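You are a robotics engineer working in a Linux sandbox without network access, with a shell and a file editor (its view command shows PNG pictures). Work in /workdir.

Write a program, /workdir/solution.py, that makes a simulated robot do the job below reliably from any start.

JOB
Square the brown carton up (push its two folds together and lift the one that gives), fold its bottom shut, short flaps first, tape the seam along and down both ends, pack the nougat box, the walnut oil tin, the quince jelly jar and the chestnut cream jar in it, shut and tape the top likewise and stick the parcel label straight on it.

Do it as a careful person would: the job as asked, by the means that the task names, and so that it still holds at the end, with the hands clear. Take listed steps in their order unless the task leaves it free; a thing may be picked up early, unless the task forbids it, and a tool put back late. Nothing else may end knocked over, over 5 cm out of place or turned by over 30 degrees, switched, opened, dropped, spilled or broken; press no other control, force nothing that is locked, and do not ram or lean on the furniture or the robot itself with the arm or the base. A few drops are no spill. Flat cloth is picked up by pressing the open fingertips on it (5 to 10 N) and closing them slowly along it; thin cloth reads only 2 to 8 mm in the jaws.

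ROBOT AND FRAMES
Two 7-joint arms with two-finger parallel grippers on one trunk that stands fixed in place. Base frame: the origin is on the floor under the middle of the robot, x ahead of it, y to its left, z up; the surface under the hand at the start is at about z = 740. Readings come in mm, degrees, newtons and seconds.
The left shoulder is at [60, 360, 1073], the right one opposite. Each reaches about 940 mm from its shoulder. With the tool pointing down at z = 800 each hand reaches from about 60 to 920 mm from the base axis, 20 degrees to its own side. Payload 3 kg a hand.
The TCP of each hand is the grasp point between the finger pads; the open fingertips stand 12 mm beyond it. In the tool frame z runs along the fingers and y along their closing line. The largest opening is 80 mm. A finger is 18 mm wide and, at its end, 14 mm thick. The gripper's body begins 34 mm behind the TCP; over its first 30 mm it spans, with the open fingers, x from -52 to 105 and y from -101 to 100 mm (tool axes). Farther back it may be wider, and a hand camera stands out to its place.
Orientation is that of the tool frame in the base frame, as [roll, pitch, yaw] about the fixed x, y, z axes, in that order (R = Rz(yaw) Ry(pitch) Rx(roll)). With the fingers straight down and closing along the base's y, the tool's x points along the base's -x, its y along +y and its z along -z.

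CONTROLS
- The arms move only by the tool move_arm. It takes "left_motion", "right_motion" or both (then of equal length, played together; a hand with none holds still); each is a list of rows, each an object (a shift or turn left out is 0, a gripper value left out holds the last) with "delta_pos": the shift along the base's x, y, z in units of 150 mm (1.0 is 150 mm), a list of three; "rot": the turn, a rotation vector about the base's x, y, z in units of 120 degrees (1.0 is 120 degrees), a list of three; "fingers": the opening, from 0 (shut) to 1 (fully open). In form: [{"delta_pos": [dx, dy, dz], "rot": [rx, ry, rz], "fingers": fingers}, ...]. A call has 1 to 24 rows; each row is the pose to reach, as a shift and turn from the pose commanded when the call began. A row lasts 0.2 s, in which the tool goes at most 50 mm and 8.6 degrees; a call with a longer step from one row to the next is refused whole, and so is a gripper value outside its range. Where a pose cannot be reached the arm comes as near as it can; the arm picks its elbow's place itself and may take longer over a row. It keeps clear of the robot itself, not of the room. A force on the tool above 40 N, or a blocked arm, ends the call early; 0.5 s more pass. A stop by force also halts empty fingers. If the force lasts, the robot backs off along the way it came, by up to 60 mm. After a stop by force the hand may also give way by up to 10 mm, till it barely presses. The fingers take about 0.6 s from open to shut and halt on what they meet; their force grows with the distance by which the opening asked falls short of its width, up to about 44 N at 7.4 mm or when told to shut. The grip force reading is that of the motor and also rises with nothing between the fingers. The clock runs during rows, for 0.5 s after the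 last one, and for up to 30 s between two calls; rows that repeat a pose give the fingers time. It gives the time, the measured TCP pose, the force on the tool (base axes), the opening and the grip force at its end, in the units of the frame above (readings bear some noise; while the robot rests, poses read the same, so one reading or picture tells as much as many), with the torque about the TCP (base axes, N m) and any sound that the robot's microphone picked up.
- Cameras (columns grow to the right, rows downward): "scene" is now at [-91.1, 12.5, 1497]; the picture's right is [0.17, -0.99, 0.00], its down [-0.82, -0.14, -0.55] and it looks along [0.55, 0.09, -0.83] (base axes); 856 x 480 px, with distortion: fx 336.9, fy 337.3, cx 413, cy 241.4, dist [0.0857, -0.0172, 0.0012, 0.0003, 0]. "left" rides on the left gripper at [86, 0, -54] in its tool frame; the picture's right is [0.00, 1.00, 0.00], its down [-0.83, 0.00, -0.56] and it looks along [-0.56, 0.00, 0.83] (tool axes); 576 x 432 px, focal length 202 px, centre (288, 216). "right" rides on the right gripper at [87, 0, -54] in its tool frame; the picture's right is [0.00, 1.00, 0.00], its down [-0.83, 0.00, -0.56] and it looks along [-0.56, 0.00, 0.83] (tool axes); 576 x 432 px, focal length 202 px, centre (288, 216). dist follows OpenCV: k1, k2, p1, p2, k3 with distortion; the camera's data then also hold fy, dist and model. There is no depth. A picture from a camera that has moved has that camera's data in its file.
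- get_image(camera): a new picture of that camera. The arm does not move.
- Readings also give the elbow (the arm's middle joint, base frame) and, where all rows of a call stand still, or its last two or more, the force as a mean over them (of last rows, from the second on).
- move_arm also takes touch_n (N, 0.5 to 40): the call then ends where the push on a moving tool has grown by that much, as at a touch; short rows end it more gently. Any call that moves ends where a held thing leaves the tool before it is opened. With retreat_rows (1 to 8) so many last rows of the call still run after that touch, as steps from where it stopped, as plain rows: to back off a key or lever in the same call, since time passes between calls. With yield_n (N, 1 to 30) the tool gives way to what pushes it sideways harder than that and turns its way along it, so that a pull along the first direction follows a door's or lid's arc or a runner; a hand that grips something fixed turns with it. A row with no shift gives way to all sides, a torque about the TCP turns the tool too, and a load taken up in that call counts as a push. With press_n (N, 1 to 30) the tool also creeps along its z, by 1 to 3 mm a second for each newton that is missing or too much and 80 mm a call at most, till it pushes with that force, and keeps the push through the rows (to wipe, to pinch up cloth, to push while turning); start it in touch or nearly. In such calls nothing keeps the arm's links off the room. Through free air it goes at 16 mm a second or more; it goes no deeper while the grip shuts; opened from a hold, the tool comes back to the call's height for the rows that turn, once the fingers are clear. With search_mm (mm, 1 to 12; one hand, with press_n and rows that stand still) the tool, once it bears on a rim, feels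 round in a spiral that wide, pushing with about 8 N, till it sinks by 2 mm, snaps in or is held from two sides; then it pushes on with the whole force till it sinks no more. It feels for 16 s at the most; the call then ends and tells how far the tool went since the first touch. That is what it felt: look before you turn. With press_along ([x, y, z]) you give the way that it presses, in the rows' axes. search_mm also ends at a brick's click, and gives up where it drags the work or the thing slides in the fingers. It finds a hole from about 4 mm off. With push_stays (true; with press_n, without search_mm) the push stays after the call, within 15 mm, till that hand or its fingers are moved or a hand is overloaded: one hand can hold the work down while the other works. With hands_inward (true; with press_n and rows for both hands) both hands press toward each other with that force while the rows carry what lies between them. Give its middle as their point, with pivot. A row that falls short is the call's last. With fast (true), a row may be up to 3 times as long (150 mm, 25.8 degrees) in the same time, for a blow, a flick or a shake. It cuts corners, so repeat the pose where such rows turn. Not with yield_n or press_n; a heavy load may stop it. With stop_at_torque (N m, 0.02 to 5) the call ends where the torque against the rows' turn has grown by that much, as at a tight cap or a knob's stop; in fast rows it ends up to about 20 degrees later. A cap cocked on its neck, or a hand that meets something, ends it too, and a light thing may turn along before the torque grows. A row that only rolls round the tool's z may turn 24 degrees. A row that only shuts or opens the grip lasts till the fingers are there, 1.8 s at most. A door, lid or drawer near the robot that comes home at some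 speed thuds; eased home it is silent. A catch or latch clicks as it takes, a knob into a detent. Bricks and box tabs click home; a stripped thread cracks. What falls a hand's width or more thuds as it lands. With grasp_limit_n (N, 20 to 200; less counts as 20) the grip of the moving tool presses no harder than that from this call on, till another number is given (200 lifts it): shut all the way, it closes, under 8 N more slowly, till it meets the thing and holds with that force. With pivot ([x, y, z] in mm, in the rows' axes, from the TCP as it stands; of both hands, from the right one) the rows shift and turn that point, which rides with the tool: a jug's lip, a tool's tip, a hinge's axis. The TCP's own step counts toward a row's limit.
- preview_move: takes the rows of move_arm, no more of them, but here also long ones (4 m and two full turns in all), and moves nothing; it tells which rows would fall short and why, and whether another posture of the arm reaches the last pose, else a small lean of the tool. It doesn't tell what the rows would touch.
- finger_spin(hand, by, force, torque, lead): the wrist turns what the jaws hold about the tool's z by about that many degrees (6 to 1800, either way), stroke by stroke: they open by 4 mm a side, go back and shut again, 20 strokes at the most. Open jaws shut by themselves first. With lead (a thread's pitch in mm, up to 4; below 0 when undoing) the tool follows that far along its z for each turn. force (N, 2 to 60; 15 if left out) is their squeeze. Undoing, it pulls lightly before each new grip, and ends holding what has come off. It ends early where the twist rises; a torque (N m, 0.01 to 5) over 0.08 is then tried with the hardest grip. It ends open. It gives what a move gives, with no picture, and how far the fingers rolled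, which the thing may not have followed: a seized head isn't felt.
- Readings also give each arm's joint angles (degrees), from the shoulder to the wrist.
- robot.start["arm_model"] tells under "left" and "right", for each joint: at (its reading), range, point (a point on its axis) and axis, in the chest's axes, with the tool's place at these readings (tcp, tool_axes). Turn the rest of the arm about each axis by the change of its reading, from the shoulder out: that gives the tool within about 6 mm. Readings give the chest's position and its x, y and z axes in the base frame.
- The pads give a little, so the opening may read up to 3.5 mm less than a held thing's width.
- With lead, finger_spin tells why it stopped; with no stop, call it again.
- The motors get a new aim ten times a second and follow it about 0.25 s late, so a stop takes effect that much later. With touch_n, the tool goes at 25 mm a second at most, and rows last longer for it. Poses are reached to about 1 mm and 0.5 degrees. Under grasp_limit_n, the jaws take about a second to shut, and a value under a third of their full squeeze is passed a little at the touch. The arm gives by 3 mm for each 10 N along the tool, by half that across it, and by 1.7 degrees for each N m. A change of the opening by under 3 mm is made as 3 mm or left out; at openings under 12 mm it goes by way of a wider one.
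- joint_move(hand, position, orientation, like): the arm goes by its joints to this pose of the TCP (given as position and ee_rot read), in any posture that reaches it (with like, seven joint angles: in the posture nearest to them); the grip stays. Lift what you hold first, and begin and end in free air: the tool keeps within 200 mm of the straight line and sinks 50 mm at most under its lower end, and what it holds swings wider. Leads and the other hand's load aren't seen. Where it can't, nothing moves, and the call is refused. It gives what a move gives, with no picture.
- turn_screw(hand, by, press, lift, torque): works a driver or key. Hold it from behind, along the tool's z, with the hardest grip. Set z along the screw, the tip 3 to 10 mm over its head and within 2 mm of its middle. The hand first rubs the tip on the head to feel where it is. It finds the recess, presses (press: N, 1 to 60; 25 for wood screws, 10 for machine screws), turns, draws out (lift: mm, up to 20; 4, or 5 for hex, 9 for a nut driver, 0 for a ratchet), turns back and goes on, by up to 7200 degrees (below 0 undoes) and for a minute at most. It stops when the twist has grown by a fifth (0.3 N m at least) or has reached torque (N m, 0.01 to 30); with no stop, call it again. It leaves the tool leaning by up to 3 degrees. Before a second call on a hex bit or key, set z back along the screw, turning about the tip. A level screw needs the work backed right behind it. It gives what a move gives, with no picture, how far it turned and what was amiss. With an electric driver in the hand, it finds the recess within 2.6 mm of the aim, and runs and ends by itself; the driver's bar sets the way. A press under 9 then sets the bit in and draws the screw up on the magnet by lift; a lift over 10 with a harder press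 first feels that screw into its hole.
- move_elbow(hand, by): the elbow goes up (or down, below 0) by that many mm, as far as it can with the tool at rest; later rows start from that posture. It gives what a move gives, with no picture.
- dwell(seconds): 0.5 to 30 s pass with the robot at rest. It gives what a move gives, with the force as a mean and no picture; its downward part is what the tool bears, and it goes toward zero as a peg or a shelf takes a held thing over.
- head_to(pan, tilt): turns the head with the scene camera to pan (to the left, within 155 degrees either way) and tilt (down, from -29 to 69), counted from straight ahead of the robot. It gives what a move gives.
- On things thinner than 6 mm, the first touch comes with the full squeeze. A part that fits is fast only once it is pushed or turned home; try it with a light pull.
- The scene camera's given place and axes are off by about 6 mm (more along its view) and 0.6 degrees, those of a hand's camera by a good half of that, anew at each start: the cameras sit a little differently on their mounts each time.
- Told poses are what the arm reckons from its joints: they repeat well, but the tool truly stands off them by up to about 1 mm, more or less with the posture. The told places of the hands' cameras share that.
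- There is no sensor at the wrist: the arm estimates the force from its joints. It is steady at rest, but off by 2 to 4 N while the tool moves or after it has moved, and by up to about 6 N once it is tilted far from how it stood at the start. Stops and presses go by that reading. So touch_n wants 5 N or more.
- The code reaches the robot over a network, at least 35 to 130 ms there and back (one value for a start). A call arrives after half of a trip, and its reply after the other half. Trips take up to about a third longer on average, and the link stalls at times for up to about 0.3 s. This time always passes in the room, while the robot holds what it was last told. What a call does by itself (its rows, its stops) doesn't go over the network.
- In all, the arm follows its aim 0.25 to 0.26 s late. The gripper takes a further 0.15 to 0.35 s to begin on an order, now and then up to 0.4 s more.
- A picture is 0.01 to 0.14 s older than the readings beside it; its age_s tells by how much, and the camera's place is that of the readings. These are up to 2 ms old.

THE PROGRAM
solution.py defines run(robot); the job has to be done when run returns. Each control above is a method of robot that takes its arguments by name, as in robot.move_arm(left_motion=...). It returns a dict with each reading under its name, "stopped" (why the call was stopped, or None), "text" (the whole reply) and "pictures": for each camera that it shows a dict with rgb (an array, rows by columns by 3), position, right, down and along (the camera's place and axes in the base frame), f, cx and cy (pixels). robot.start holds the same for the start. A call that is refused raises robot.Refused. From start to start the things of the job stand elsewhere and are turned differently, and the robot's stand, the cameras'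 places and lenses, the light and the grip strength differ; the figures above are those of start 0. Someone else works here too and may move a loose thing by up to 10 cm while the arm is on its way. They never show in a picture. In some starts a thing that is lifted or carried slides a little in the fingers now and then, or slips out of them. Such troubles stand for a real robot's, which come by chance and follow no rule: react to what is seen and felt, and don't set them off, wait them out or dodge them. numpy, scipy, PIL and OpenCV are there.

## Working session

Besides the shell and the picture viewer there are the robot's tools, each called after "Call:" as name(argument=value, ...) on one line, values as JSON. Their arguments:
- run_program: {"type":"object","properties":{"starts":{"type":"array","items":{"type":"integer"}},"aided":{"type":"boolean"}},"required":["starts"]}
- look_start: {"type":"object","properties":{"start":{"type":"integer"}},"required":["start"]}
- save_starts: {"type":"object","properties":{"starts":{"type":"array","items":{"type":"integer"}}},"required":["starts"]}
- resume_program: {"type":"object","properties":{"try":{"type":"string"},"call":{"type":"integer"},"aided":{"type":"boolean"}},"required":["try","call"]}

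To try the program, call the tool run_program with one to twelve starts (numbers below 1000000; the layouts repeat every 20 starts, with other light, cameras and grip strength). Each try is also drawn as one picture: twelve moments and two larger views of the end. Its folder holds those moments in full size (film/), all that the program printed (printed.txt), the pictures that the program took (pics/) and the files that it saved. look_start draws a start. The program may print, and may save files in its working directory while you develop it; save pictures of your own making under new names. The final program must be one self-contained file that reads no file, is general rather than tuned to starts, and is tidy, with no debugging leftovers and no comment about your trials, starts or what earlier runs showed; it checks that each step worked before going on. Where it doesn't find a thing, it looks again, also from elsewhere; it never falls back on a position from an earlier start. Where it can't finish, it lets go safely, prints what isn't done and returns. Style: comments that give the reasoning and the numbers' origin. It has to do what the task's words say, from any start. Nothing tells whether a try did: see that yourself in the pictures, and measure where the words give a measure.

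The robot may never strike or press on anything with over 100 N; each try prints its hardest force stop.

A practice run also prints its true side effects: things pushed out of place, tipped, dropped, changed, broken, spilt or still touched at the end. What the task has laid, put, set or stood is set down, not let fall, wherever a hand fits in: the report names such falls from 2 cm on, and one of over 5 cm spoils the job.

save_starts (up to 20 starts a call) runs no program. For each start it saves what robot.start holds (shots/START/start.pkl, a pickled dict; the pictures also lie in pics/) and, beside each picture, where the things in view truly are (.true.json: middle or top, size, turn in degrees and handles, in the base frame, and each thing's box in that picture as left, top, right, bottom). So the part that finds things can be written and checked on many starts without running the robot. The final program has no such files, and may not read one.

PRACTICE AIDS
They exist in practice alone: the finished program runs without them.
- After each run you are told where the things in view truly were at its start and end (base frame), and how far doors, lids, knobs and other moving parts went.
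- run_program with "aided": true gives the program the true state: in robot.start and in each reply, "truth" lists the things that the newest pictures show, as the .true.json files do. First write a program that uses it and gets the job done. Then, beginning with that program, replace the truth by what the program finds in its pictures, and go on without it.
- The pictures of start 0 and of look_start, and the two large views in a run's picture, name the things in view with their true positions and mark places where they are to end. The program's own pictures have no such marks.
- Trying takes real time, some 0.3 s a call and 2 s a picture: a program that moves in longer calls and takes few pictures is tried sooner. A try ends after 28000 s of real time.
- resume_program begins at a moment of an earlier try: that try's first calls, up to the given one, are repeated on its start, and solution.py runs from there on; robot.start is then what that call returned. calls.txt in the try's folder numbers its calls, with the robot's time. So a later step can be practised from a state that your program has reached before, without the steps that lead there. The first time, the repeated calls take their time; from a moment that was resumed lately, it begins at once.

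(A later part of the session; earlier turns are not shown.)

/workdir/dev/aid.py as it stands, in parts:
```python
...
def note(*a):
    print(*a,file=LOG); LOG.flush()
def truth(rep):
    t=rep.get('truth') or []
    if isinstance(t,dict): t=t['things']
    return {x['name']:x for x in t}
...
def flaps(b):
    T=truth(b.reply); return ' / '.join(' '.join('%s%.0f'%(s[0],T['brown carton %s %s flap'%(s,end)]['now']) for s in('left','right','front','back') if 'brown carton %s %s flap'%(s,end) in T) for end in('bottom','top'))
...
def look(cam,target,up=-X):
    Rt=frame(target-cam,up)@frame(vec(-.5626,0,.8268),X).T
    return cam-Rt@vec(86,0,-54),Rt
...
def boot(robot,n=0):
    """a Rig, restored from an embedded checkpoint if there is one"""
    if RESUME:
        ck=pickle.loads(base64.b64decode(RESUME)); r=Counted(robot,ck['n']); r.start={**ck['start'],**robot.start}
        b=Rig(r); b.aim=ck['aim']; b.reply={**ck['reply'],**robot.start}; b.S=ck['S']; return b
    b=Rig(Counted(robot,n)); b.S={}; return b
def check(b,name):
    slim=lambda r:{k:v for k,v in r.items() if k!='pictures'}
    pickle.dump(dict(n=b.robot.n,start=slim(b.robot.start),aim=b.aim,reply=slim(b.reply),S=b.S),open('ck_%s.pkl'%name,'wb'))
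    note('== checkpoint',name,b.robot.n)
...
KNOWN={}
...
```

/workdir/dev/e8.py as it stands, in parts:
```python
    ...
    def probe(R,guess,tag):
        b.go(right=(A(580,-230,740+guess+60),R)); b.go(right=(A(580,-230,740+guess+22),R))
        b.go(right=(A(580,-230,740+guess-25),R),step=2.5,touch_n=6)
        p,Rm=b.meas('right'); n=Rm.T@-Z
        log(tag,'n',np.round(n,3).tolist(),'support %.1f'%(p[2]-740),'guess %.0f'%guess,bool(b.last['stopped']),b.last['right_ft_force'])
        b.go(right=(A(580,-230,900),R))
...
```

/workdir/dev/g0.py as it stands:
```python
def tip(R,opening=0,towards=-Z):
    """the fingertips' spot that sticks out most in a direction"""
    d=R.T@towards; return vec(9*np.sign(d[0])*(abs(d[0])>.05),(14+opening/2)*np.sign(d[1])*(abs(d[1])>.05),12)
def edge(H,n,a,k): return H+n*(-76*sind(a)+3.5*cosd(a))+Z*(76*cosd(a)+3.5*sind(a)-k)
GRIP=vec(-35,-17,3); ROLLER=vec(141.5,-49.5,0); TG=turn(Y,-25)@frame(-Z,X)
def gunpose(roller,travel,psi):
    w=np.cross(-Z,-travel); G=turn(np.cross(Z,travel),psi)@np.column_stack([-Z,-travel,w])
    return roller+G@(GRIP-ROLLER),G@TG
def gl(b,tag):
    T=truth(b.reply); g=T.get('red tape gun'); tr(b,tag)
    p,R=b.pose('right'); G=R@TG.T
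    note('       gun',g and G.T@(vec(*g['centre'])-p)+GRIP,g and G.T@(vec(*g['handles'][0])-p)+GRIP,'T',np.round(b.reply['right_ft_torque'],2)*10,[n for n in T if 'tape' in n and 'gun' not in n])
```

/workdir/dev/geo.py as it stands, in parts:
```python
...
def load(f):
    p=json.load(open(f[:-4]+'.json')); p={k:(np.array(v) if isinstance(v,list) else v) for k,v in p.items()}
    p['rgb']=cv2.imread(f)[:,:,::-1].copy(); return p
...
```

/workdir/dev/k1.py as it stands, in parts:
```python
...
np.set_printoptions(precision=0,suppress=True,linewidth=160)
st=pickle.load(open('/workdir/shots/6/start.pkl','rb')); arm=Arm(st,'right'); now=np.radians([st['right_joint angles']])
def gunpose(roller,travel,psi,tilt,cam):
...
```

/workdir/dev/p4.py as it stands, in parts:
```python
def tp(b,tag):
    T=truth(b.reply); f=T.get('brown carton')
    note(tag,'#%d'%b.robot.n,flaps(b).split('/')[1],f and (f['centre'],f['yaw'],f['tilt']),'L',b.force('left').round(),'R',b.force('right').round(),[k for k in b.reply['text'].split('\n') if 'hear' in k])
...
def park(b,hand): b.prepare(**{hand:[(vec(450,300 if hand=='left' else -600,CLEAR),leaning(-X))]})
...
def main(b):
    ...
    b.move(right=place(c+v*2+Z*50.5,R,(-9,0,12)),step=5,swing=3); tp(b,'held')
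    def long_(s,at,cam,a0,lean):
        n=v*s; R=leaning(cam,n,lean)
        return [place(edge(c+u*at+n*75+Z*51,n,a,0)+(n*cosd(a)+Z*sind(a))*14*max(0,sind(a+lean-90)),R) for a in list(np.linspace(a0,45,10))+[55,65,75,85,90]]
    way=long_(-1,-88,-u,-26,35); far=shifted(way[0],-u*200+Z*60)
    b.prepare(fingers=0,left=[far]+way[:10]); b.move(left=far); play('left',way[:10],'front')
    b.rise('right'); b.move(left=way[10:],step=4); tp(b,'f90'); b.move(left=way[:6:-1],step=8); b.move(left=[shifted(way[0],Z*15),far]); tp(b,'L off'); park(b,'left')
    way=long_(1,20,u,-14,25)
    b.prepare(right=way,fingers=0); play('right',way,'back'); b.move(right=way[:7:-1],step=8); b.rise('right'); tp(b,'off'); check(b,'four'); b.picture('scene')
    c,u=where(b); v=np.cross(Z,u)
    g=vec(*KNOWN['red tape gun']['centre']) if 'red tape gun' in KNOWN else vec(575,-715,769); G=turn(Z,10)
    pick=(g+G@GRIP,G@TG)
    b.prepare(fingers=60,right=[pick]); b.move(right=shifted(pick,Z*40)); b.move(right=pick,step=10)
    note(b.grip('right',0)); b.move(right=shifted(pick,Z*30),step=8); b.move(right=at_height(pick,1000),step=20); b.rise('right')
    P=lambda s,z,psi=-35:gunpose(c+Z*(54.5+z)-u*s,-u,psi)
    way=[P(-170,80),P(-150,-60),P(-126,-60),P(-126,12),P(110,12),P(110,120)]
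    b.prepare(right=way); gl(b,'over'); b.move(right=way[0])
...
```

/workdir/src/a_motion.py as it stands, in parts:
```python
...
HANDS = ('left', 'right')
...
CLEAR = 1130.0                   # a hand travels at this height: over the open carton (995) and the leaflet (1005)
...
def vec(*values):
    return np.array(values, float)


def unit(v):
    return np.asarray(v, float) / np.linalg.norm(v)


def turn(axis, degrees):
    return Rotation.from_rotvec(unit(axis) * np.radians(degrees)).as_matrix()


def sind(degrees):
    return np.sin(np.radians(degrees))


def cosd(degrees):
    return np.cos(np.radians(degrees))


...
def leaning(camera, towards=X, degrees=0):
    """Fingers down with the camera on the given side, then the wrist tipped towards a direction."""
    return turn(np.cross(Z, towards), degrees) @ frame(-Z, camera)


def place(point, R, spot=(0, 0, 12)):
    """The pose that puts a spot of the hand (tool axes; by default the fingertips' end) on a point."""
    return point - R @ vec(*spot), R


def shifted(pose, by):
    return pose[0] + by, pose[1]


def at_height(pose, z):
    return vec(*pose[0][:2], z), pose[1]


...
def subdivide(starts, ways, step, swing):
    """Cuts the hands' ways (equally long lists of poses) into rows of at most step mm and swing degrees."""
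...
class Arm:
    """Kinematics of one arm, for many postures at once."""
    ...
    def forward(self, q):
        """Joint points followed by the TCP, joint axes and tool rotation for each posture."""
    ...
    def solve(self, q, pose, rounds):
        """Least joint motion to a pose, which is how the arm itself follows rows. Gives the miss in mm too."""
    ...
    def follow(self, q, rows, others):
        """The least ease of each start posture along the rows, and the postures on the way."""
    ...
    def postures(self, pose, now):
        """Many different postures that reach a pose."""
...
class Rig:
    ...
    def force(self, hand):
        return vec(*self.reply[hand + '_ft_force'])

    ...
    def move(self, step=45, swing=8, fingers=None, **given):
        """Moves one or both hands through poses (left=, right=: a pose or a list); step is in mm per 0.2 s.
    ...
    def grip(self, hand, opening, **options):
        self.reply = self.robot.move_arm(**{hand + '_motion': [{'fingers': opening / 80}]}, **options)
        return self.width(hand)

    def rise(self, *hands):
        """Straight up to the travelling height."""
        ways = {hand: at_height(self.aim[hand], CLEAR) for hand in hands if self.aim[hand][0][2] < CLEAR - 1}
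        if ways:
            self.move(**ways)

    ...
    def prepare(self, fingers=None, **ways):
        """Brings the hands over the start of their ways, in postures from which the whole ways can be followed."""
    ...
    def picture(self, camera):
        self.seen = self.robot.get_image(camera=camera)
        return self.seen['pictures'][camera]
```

```bash
cd /workdir; cat > dev/fitself.py <<'E'
import pickle,re,numpy as np
exec(open('src/a_motion.py').read())
from scipy.optimize import least_squares
out,start=pickle.load(open('runs/069_start6/probe.pkl','rb'))
A={h:Arm(start,h) for h in HANDS}
S=[]
for o in out:
    m=re.search(r'\(row (\d+): the arm would meet the other arm; short by ([\d.]+) mm and ([\d.]+)',o['t'])
    if not m or int(m[1])<3: continue
    d=o['tgt']-o['mid']; p=o['mid']+d*(int(m[1])-1)/22-unit(d)*float(m[2])
    q=o['ql']
    for pose in subdivide({'l':o['pl']},{'l':[(o['mid'],o['R']),(p,o['R'])]},40,8)['l']: q,_=A['left'].solve(q,pose,2)
    S.append((q[0],o['qr'][0],float(m[2])))
print(len(S),np.unique([s[2] for s in S]))
FL=A['left'].forward(np.array([s[0] for s in S])); FR=A['right'].forward(np.array([s[1] for s in S]))
def balls(F,p):
    pts,ax,tool=F; C=[];r=[]
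    T=lambda *v:pts[:,7]+tool@vec(*v)
    for s in np.linspace(-1,1,5): C.append(T(0,s*p[0],p[1])); r.append(p[2])
    for s in(-1,1): C.append(T(p[3],s*p[13],p[4])); r.append(p[5])
    C.append(T(0,0,p[6])); r.append(p[7])
    for z in(-130,-170,-210,p[14]): C.append(T(0,0,z)); r.append(p[8])
    C.append(T(p[11],0,-60)); r.append(p[12])
    for s in np.linspace(0,1,3): C.append(pts[:,4]+s*(pts[:,6]-pts[:,4])); r.append(p[9])
    for s in np.linspace(0,1,7): C.append(pts[:,3]+s*(pts[:,4]-pts[:,3])); r.append(p[10])
    return np.stack(C,1),np.array(r)
def gaps(p):
    (a,ra),(b,rb)=balls(FL,p),balls(FR,p)
    return np.linalg.norm(a[:,:,None]-b[:,None],axis=3)-ra[:,None]-rb
p0=np.array([70,-65,40,86,-60,40,-10,25,55,65,65,-30,30,15,-230.])
f=least_squares(lambda p:np.r_[gaps(p).min((1,2)),(p-p0)*.1],p0,loss='soft_l1',f_scale=4); print(f.x.round()); g=gaps(f.x); m=g.min((1,2)); print(np.percentile(m,[0,5,25,50,75,95,100]).round(1))
import collections; print(collections.Counter(tuple(sorted(np.unravel_index(x.argmin(),x.shape))) for x in g).most_common(12).__repr__().replace('np.int64',''))
(a,ra),(b,rb)=A['left'].balls(np.array([s[0] for s in S])),A['right'].balls(np.array([s[1] for s in S]))
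print('old',np.percentile((np.linalg.norm(a[:,:,None]-b[:,None],axis=3)-ra[:,None]-rb).min((1,2)),[0,5,25,50,75,95,100]).round(1))
print(A['left'].points.round(),A['left'].tcp)
E
python3 dev/fitself.py
```

```text
166 [ 4.  5.  6.  7.  8.  9. 10. 11. 12. 13. 14. 15. 16. 17. 18.]
[ 121.  -41.   13.  104.  -58.   14.   23.   13.    5.    1.   69.  -57.
   16.   53. -230.]
[-24.7 -15.   -6.6   0.2   5.1  23.1  38.1]
[(((5), (22)), 13), (((0), (12)), 10), (((0), (22)), 9), (((0), (5)), 7), (((3), (5)), 7), (((0), (6)), 6), (((6), (22)), 6), (((5), (7)), 6), (((2), (5)), 6), (((1), (6)), 5), (((4), (12)), 5), (((3), (12)), 5)]
old [-73.6 -65.3 -42.9 -17.2  18.8  52.2  89.2]
[[  60.  360. 1073.]
 [  60.  360. 1073.]
 [  -6.  368. 1382.]
 [  72.  349. 1399.]
 [ 442.  260. 1303.]
 [ 442.  260. 1303.]
 [ 528.  240. 1196.]] [ 528.   240.5 1096.2]
```

```bash
cd /workdir
python3 - <<'E'
s=open('dev/p4.py').read()
a=s.index("    def long_("); z=s.index("check(b,'four')")
s=s[:a]+"""    def long_(s,a0):
        n=v*s; out=unit(n+u*s); R=leaning(out,out,33); H=c+u*88*s+n*75+Z*51; way=[]
        for a in list(np.linspace(a0,45,8))+[55,65,75,85,90]:
            along,normal=Z*cosd(a)-n*sind(a),n*cosd(a)+Z*sind(a)
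            spot=tip(R,0,-n-Z*2)
            way.append(place(H+along*74+normal*3.5,R,spot*(0,1,1)) if a<50 else place(H+along*np.interp(a,[55,90],[67,60])+normal*3.5,R,spot))
        return [shifted(way[0],u*s*200+Z*60),shifted(way[0],Z*20+n*10)]+way+[shifted(way[-1],-Z*2)]
    f=long_(-1,-26); b.prepare(fingers=0,left=f); b.move(left=f[:2])
    for i,j in((2,3),(3,6),(6,11)): b.move(left=f[i:j],step=5); tp(b,'front')
    b.move(right=shifted(b.aim['right'],Z*100+v*30),step=15); b.move(left=f[11:],step=4); tp(b,'f90'); b.move(right=shifted(b.aim['right'],u*150+Z*50))
    k=long_(1,-14); b.prepare(fingers=0,right=k); b.move(right=k[:2])
    for i,j in((2,3),(3,6),(6,11),(11,20)): b.move(right=k[i:j],step=5); tp(b,'back')
    b.move(left=f[:8:-1],right=k[:8:-1],step=8); b.move(left=shifted(f[9],Z*40),right=shifted(k[9],Z*40)); b.move(left=f[0],right=k[0]); tp(b,'off'); park(b,'left'); b.rise('right'); """+s[z:]
open('dev/p4.py','w').write(s)
E
dev/rs 66 unsplayed src/a_motion.py dev/aid.py dev/g0.py dev/p4.py
```

```text
066_start6 call 425
```

Call:
resume_program(try="066_start6", call=425, aided=true)

```text
start 6: the program ran to its end; ended at 909 s after 70 calls; force stops 0; side effects: pc gun is still touched; picture: runs/070_start6/film.png
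truly, at the start (base frame, mm): brown carton middle [485.0, -125.0, 742.0], turned -90.0 degrees; nougat box middle [549.0, 222.0, 757.0], turned -14.0 degrees; brown carton inside top [440.0, -125.0, 818.0], turned -90.0 degrees; walnut oil tin middle [487.0, 105.0, 773.0], turned -118.0 degrees; quince jelly jar middle [373.0, 29.0, 771.0], turned -16.0 degrees; chestnut cream jar middle [436.0, 193.0, 771.0], turned 61.0 degrees; parcel label middle [593.0, 110.0, 815.0], turned -90.0 degrees; brown carton back top flap middle [574.0, -275.0, 751.0], turned to 0.0 degrees (shut 90.0, open 0.0); brown carton back wall middle [485.0, -275.0, 751.0], turned to 178.0 degrees (shut 90.0, open 0.0); label feeder middle [631.0, 110.0, 777.0], turned -90.0 degrees; leaflet middle [834.0, -200.0, 873.0], turned -90.0 degrees; brown carton front top flap middle [574.0, -125.0, 742.0], turned to 0.0 degrees (shut 90.0, open 0.0); brown carton left top flap middle [570.0, -90.0, 748.0], turned to 0.0 degrees (shut 90.0, open 0.0); brown carton back bottom flap middle [396.0, -275.0, 751.0], turned to 0.0 degrees (shut 90.0, open 0.0); brown carton left wall middle [485.0, -90.0, 748.0], turned to 2.0 degrees (shut 90.0, open 0.0); red tape gun middle [514.0, -526.0, 769.0], turned 10.0 degrees
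truly, at the end (base frame, mm): brown carton middle [432.0, -168.0, 792.0], turned 89.0 degrees; nougat box middle [479.0, -168.0, 761.0], turned -1.0 degrees; brown carton inside top [509.0, -169.0, 748.0], turned 89.0 degrees; walnut oil tin middle [551.0, -171.0, 777.0], turned 179.0 degrees; quince jelly jar middle [372.0, 29.0, 771.0], turned -16.0 degrees; chestnut cream jar middle [507.0, -227.0, 778.0], turned 151.0 degrees; parcel label middle [593.0, 110.0, 815.0], turned -90.0 degrees; red tape gun middle [575.0, -715.0, 1125.0], turned 10.0 degrees; label feeder middle [631.0, 110.0, 777.0], turned -90.0 degrees
truly, parts that move: brown carton back top flap turns from 90 (shut) to 0 (open) degrees: 0 at the start, -13.9 to 89.1 on the way, 41.2 at the end; brown carton back wall turns from 90 (shut) to 0 (open) degrees: 178 at the start, 89.9 to 178 on the way, 90 at the end; brown carton front top flap turns from 90 (shut) to 0 (open) degrees: 0 at the start, -25.5 to 88.2 on the way, 43.8 at the end; brown carton left top flap turns from 90 (shut) to 0 (open) degrees: 0 at the start, 0 to 109.5 on the way, 86.2 at the end; brown carton back bottom flap turns from 90 (shut) to 0 (open) degrees: 0 at the start, 0 to 90 on the way, 90 at the end; brown carton left wall turns from 90 (shut) to 0 (open) degrees: 2 at the start, 2 to 90.1 on the way, 90 at the end; brown carton left bottom flap turns from 90 (shut) to 0 (open) degrees: 89.7 at the start, 89.7 to 89.7 on the way, 89.7 at the end; brown carton front bottom flap turns from 90 (shut) to 0 (open) degrees: 90 at the start, 90 to 90 on the way, 90 at the end
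```

```bash
cd /workdir; dev/show 3 0.6 6| grep -v '^swing\|^plan' | cut -c1-150 | tail -n +11
```

```text
held #462  l87 r87 f-26 b-14 ([434.0, -170.0, 792.0], 90.0, 90) L [-1.  2. -1.] R [0. 0. 5.] []
front #466  l87 r87 f-26 b-14 ([434.0, -170.0, 792.0], 90.0, 90) L [-2. -1.  2.] R [ 1. -1.  5.] []
front #467  l87 r87 f4 b-14 ([434.0, -170.0, 792.0], 90.0, 90) L [-4.  1. -1.] R [ 1. -1.  4.] []
front #468  l87 r87 f52 b-14 ([435.0, -170.0, 792.0], 90.0, 90) L [-2.  4.  3.] R [ 1. -1.  5.] []
f90 #470  l90 r90 f87 b-14 ([434.0, -171.0, 792.0], 91.0, 90) L [4. 3. 5.] R [0. 0. 0.] []
back #476  l90 r90 f88 b-14 ([433.0, -171.0, 792.0], 91.0, 90) L [2. 4. 3.] R [ 2. -2.  3.] []
back #477  l90 r90 f88 b11 ([433.0, -171.0, 792.0], 91.0, 90) L [2. 4. 3.] R [ 2. -0.  0.] []
back #478  l90 r90 f88 b52 ([433.0, -171.0, 792.0], 91.0, 90) L [1. 2. 3.] R [ 2. -4.  3.] []
back #479  l90 r90 f88 b89 ([433.0, -171.0, 792.0], 91.0, 90) L [2. 2. 3.] R [-3.  1.  6.] []
off #482  l86 r86 f44 b41 ([432.0, -168.0, 792.0], 89.0, 90) L [ 1. -0. -1.] R [-0.  0.  0.] []
== checkpoint four 485
22.1
l last):
  File "solution.py", line 362, in run
    try: main(boot(robot))
         ~~~~^^^^^^^^^^^^^
  File "solution.py", line 400, in main
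    b.prepare(right=way); gl(b,'over'); b.move(right=way[0])
    ~~~~~~~~~^^^^^^^^^^^
  File "solution.py", line 254, in prepare
    raise Trouble(f'the {hand} arm has no posture for this step')
<run_path>.Trouble: the right arm has no posture for this step
```

```bash
cd /workdir
cat > dev/k2.py <<'E'
import pickle,sys
exec(open('src/a_motion.py').read()); exec(open('dev/g0.py').read())
st=pickle.load(open('shots/6/start.pkl','rb')); A=Arm(st,'right'); now=np.radians([st['right_joint angles']])
def ease(way):
    rows=subdivide({'r':way[0]},{'r':way},60,12)['r']; q=A.postures(way[0],now)
    if not len(q): return -99
    return max(-99,A.follow(q,rows,[None]*len(rows))[0].max())
for psi in (-35,):
  for phi in (0,20,40,60):
    print('psi',psi,'phi',phi)
    for cy in (-150,-250,-350):
        o=''
        for cx in (380,460,540,650):
            for top in (849,920):
                t=turn(Z,phi)@Y; P=lambda s,z:gunpose(vec(cx,cy,top+z)+t*s,t,psi)
                o+='%4d'%ease([P(-150,60),P(-150,-60),P(-126,-60),P(-126,12),P(90,12),P(90,120)])
            o+=' |'
        print(cy,o,flush=True)
E
time python3 dev/k2.py
```

```text
psi -35 phi 0
-150  -99 -99 | -99   8 |   0  15 |   3  14 |
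-250  -99 -99 |   2  12 |   5  19 |   8  19 |
-350  -99 -99 |  14  18 |  20  24 |  20  24 |
psi -35 phi 20
-150    0  10 |  11  20 |  16  24 |  22  24 |
-250    0 -99 |  20  22 |  24  24 |  24  24 |
-350  -99 -99 |  17  17 |  24  24 |  24  24 |
psi -35 phi 40
-150   16  12 |  24  24 |  24  24 |  24  24 |
-250  -99 -90 |  21  21 |  24  24 |  24  24 |
-350   14  15 |  24  24 |  24  24 |  24  24 |
psi -35 phi 60
-150   17  17 |  24  24 |  24  24 |  15  24 |
-250   18  19 |  24  24 |  24  24 | -99 -99 |
-350   24  24 |  24  24 |  24  24 | -99 -99 |
real	0m8.204s
user	0m8.220s
sys	0m0.092s
```

```bash
cd /workdir
cat > dev/p5.py <<'E'
def tp(b,tag):
    T=truth(b.reply); f=T.get('brown carton')
    note(tag,'#%d'%b.robot.n,flaps(b).split('/')[1],f and (f['centre'],f['yaw'],f['tilt']),'L',b.force('left').round(),'R',b.force('right').round(),[k for k in b.reply['text'].split('\n') if 'hear' in k])
def where(b):
    T=truth(b.robot.get_image(camera='scene')); KNOWN.update(T); f=T['brown carton']; u=turn(Z,f['yaw'])@X
    c=vec(*f['centre'])-np.cross(Z,u)*76.8; c[2]=792.3; return c,(u if u[1]<0 else -u)
def park(b,hand): b.prepare(**{hand:[(vec(450,300 if hand=='left' else -600,CLEAR),leaning(-X))]})
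def feel(b,hand,pose,d,newtons,back=4,most=7):
    b.move(**{hand:shifted(pose,-d*back)},step=5); f0=b.force(hand); fs=[]
    for k in np.arange(-back+1.5,most,1.):
        b.move(**{hand:shifted(pose,d*k)}); f=-(b.force(hand)-f0)@d; fs.append(round(f,1))
        if f>=newtons: break
    note('  feel',k,vec(*fs)); return d*k
def shift(b,c,n,half,to,by,top):
    ways={}
    for hand,s in (('left',1),('right',-1)):
        R=leaning(n*s,n*s,10); p=c+s*n*half; p[2]=top-32
        p0=place(p,R,(-9,0,12)); w=[shifted(p0,n*s*20+Z*80),shifted(p0,n*s*20),shifted(p0,-n*s*1.5)]
        for k in range(1,7):
            Q=turn(Z,by*k/6); w.append((c+(to-c)*k/6+Q@(w[2][0]-c),Q@R))
        w+=[shifted(w[-1],Q@n*s*15),shifted(w[-1],Q@n*s*15+Z*80)]; ways[hand]=w
    b.prepare(fingers=80,**ways)
    for i,j,step in ((0,1,45),(1,2,20),(2,3,4),(3,9,10),(9,11,20)):
        b.move(step=step,swing=4,**{h:w[i:j] for h,w in ways.items()}); tp(b,'spin%d'%j)
def run(robot):
    try: main(boot(robot))
    except Exception: note(traceback.format_exc()[-400:])
def main(b):
    c,u=where(b); shift(b,c,-u,113.5,vec(520,-210,c[2]),25,847); b.rise('left','right'); park(b,'left'); park(b,'right'); c,u=where(b); v=np.cross(Z,u); note(c,u)
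    lk=look(vec(480,190,880),vec(593,110,805),up=Z)
    g=vec(*KNOWN['red tape gun']['centre']) if 'red tape gun' in KNOWN else vec(575,-715,769); G=turn(Z,10)
    pick=(g+G@GRIP,G@TG)
    b.prepare(fingers=60,right=[pick]); b.move(right=shifted(pick,Z*40)); b.move(right=pick,step=10)
    note(b.grip('right',0)); b.move(right=shifted(pick,Z*30),step=8); b.picture('right'); b.move(right=at_height(pick,1000),step=20); b.rise('right')
    P=lambda s,z,psi=-35:gunpose(c+Z*(54.5+z)-u*s,-u,psi)
    way=[P(-170,80),P(-150,-60),P(-126,-60),P(-126,12),P(110,12),P(110,120)]
    b.prepare(right=way); gl(b,'over'); b.move(right=way[0]); b.picture('right')
    RL=leaning(u,-u,30); hold=place(c-u*70+Z*54.5,RL,tip(RL))
    b.prepare(fingers=60,left=[shifted(hold,-u*150+Z*80),hold]); b.move(left=shifted(hold,Z*70)); b.move(left=shifted(hold,Z*3),step=8); tp(b,'hold')
    b.move(left=shifted(hold,-Z*6),step=2); tp(b,'hold'); b.S.update(c=c,u=u); check(b,'ready'); b.picture('left')
    p,R=b.pose('right'); G=R@TG.T; g=truth(b.reply)['red tape gun']; w0,w1=[(G.T@(vec(*x)-p)+GRIP)[2] for x in(g['centre'],g['handles'][0])]; off=w0+(w0-w1)*141.5/93; note('off',off)
    P=lambda s,z,psi=-35:gunpose(c+Z*(54.5+z)-u*s+v*off,-u,psi)
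    b.move(right=P(-150,-60),step=20); d=feel(b,'right',P(-125.5,-60),-u,5,6,10); gl(b,'touch')
    for z in (-40,-20,-4): b.move(right=shifted(P(-125.5,z),d-u),step=4); gl(b,'z%d'%z)
    b.move(right=[P(-132,-2),P(-130,20),P(-108,20)],step=6); gl(b,'corner'); b.picture('left'); d=feel(b,'right',P(-108,12),-Z,5,6,10)
    for x in (-50,10): b.move(right=shifted(P(x,11),d),step=5); gl(b,'x%d'%x)
    b.move(left=shifted(b.aim['left'],Z*25-u*10),step=8); b.move(left=shifted(b.aim['left'],Z*60-u*250))
    for x in (50,100): b.move(right=shifted(P(x,11),d),step=5); gl(b,'x%d'%x)
    b.move(right=P(100,130),step=15); gl(b,'up'); b.move(right=P(-300,130)); b.picture('scene')
    b.prepare(right=[pick]); b.move(right=shifted(pick,Z*40)); b.move(right=shifted(pick,Z*1),step=4); gl(b,'down'); b.grip('right',60); b.rise('right'); check(b,'strip')
    R=leaning(u,u,10); lk=(c+u*200+Z*130,R); b.prepare(right=[lk]); b.move(right=lk); b.picture('right'); park(b,'right')
    lk=(vec(520,110,860),leaning(-X,-X,15)); b.prepare(left=[lk]); b.move(left=lk); b.picture('left')
    lk=(vec(580,200,830),leaning(Y,Y,25)); b.prepare(left=[lk]); b.move(left=lk); b.picture('left'); b.rise('left'); check(b,'looked')
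E
dev/rs 70 four src/a_motion.py dev/aid.py dev/g0.py dev/p5.py
```

```text
070_start6 call 485
```

Call:
resume_program(try="070_start6", call=485, aided=true)

```text
start 6: the program ran to its end; ended at 1054 s after 98 calls; force stops 0; side effects: none; picture: runs/071_start6/film.png
truly, at the start (base frame, mm): brown carton middle [485.0, -125.0, 742.0], turned -90.0 degrees; nougat box middle [549.0, 222.0, 757.0], turned -14.0 degrees; brown carton inside top [440.0, -125.0, 818.0], turned -90.0 degrees; walnut oil tin middle [487.0, 105.0, 773.0], turned -118.0 degrees; quince jelly jar middle [373.0, 29.0, 771.0], turned -16.0 degrees; chestnut cream jar middle [436.0, 193.0, 771.0], turned 61.0 degrees; parcel label middle [593.0, 110.0, 815.0], turned -90.0 degrees; brown carton back top flap middle [574.0, -275.0, 751.0], turned to 0.0 degrees (shut 90.0, open 0.0); brown carton back wall middle [485.0, -275.0, 751.0], turned to 178.0 degrees (shut 90.0, open 0.0); label feeder middle [631.0, 110.0, 777.0], turned -90.0 degrees; leaflet middle [834.0, -200.0, 873.0], turned -90.0 degrees; brown carton front top flap middle [574.0, -125.0, 742.0], turned to 0.0 degrees (shut 90.0, open 0.0); brown carton left top flap middle [570.0, -90.0, 748.0], turned to 0.0 degrees (shut 90.0, open 0.0); brown carton back bottom flap middle [396.0, -275.0, 751.0], turned to 0.0 degrees (shut 90.0, open 0.0); brown carton left wall middle [485.0, -90.0, 748.0], turned to 2.0 degrees (shut 90.0, open 0.0); red tape gun middle [514.0, -526.0, 769.0], turned 10.0 degrees
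truly, at the end (base frame, mm): brown carton middle [401.0, -97.0, 792.0], turned 108.0 degrees; walnut oil tin middle [515.0, -61.0, 777.0], turned -163.0 degrees; quince jelly jar middle [368.0, 39.0, 771.0], turned -17.0 degrees; parcel label middle [593.0, 110.0, 815.0], turned -90.0 degrees; label feeder middle [631.0, 110.0, 777.0], turned -90.0 degrees; brown carton back top flap middle [521.0, -59.0, 869.0], turned to 47.0 degrees (shut 90.0, open 0.0); brown carton right top flap middle [452.0, -3.0, 841.0], turned to 86.5 degrees (shut 90.0, open 0.0); brown carton right wall middle [440.0, 33.0, 792.0], turned to 90.0 degrees (shut 90.0, open 0.0); red tape gun middle [573.0, -716.0, 769.0], turned 10.0 degrees; brown carton front top flap middle [423.0, -90.0, 874.0], turned to 36.6 degrees (shut 90.0, open 0.0); brown carton back wall middle [548.0, -50.0, 792.0], turned to 90.0 degrees (shut 90.0, open 0.0)
truly, parts that move: brown carton back top flap turns from 90 (shut) to 0 (open) degrees: 0 at the start, -13.9 to 90.3 on the way, 47 at the end; brown carton back wall turns from 90 (shut) to 0 (open) degrees: 178 at the start, 89.9 to 178 on the way, 90 at the end; brown carton front top flap turns from 90 (shut) to 0 (open) degrees: 0 at the start, -25.5 to 90.3 on the way, 36.6 at the end; brown carton left top flap turns from 90 (shut) to 0 (open) degrees: 0 at the start, 0 to 109.5 on the way, 86.8 at the end; brown carton back bottom flap turns from 90 (shut) to 0 (open) degrees: 0 at the start, 0 to 90 on the way, 90 at the end; brown carton left wall turns from 90 (shut) to 0 (open) degrees: 2 at the start, 2 to 90.1 on the way, 90 at the end; brown carton left bottom flap turns from 90 (shut) to 0 (open) degrees: 89.7 at the start, 89.7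 to 89.7 on the way, 89.7 at the end; brown carton front bottom flap turns from 90 (shut) to 0 (open) degrees: 90 at the start, 90 to 90 on the way, 90 at the end
```

```bash
cd /workdir; dev/show 4 0.55 8| grep -v '^swing' | cut -c1-150
```

```text
plan right 24 [  5. -20.  -2. 131.  10.  68. -90.]
plan left 24 [ 36.   2.   3. 109.   9.  63. -56.]
spin1 #490  l86 r86 f44 b41 ([432.0, -168.0, 792.0], 89.0, 90) L [-0.  3.  1.] R [-0.  1.  2.] []
spin2 #491  l86 r86 f44 b41 ([432.0, -168.0, 792.0], 89.0, 90) L [ 1.  0. -0.] R [ 1. -0.  1.] []
spin3 #492  l86 r86 f44 b41 ([432.0, -168.0, 792.0], 89.0, 90) L [ 0.  5. -1.] R [ 1. -6. -0.] []
spin9 #493  l86 r86 f43 b36 ([437.0, -247.0, 792.0], 114.0, 90) L [ 0.  9. -2.] R [ 1. -4.  0.] []
spin11 #494  l86 r86 f43 b36 ([437.0, -247.0, 792.0], 114.0, 90) L [ 1.  1. -2.] R [1. 1. 1.] []
plan left 24 [ 10. -29.  -1. 139.  -1.  70.   9.]
plan right 24 [-32. -18.   1. 129.   0.  69. -32.]
[ 507.2 -215.8  792.3] [ 0.4 -0.9 -0. ]
plan right 13 [ 36.  12. -83. 111.  40.  58. 106.]
22.1
plan right 24 [-27.  -4.   2. 129.  86.  58. -82.]
over #508 th90 l90 / l86 f43 b36 None (114.0, 90) L [-2. -0. -3.] R [-1.  0. -2.]
       gun [-0.5  0.6 -2.7] [-94.5 -17.    3.9] T [-2.3 -1.6  0. ] []
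plan left 20 [ -67.   43.  118.  137.  -45.   42. -170.]
hold #514  l89 r89 f61 b82 ([447.0, -221.0, 792.0], 105.0, 90) L [-3. -1. 10.] R [-1.  1. -3.] []
hold #515  l90 r90 f75 b87 ([447.0, -221.0, 792.0], 105.0, 90) L [-2. -0. 18.] R [-1.  1. -3.] []
== checkpoint ready 515
off -11.956693923347093
  feel 9.5 [-0.2  1.1  1.   1.5  1.7  1.4  1.5  1.1  1.6  2.2  2.2  2.2  1.8  3.1  4.5]
touch #533 th90 r90 b90 / l90 r90 f75 b87 [ 521.  -201.5  792. ] (105.0, 90) L [-3. -0. 18.] R [ 0. -2. -4.]
       gun [-1.   0.9 -2.7] [-93.9 -17.4   4.3] T [-4.1 -3.8  0.1] []
z-40 #534 th90 r90 b90 / l90 r90 f75 b87 [ 521.  -201.5  792. ] (105.0, 90) L [-3. -0. 18.] R [ 0. -3. -3.]
       gun [-0.2  0.2 -2.1] [-93.4 -17.4   4.3] T [-6.9 -0.2  0.1] []
z-20 #535 th90 r90 b90 / l90 r90 f75 b87 [ 521.  -201.5  792. ] (105.0, 90) L [-3. -0. 18.] R [-1. -2. -3.]
       gun [-0.4  0.4 -2.2] [-93.6 -17.3   4. ] T [-7.  -1.7 -0.4] []
z-4 #536 th90 r90 b90 / l90 r90 f75 b87 [ 521.  -201.5  792. ] (105.0, 90) L [-3. -0. 18.] R [ 0. -1. -2.]
       gun [-1.3  0.3 -2.6] [-93.3 -17.6   4.6] T [-5.5 -1.1 -0.5] []
corner #537 th90 r90 b90 / l90 r90 f75 b87 [ 521.  -201.5  792. ] (105.0, 90) L [-3. -0. 18.] R [-1. -0. -2.]
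       gun [-0.4  0.8 -3. ] [-93.7 -17.6   4.4] T [-2.4 -1.7  0.1] []
  feel 9.5 [0.5 0.3 0.5 1.  0.6 1.2 1.  0.7 0.4 0.9 1.5 2.6 1.  2.8 2.8]
x-50 #555 th90 b90 / l90 r90 f90 b90 [ 508. -161.  792.] (109.0, 90) L [-0.  6.  8.] R [  6. -15.  12.] heard: rip
       gun [-4.1  1.1 -2. ] [-96.7 -19.2   4.1] T [-5.6 -2.4 -0.3] []
x10 #556 th90 b90 / l90 r90 f90 b90 [ 486.5 -108.5  792. ] (109.0, 90) L [-1. 10.  9.] R [  7. -17.  11.]
       gun [-4.9  1.2 -2.2] [-97.4 -18.4   3.3] T [-8.5 -4.2 -0.7] []
x50 #559 th90 b90 / l92 r87 f47 b49 [482.  -91.5 792. ] (109.0, 90) L [ 0.  1. -2.] R [-1. -0. -1.]
       gun [-4.3  0.7 -2.2] [-97.1 -17.    3.4] T [ 1.5  0.2 -0.6] []
x100 #560 th90 b90 / l92 r87 f48 b49 [475.  -73.5 792. ] (108.0, 90) L [ 0.  1. -2.] R [ 1. -2.  0.]
       gun [-4.   0.3 -2.3] [-97.6 -17.3   3.8] T [-2.2 -0.9 -0.4] []
up #561 th90 b90 / l87 r86 f37 b47 [474.5 -73.5 792. ] (108.0, 90) L [ 1.  1. -2.] R [-0. -0. -2.]
       gun [-4.  -0.1 -2.2] [-97.4 -16.6   4.1] T [-1.3 -0.3  0.7] []
plan right 13 [ 36.  12. -83. 111.  40.  58. 106.]
down #567 th90 b90 / l87 r86 f37 b47 [474.5 -73.5 792. ] (108.0, 90) L [-1.  2. -1.] R [-0.  0.  1.]
       gun [-3.2  0.6 -1.7] [-97.6 -16.4   1. ] T [-2.3 -3.4 -0.9] []
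== checkpoint strip 569
plan right 24 [  -7.   -2.   -0.  112.    9.   76. -124.]
plan right 24 [-32. -18.   1. 129.   0.  69. -32.]
plan left 24 [ 32. -13.  -2. 128. -10.  52.  36.]
plan left 24 [  8.  -5.   1. 119.  28.  65. -92.]
== checkpoint looked 583
```

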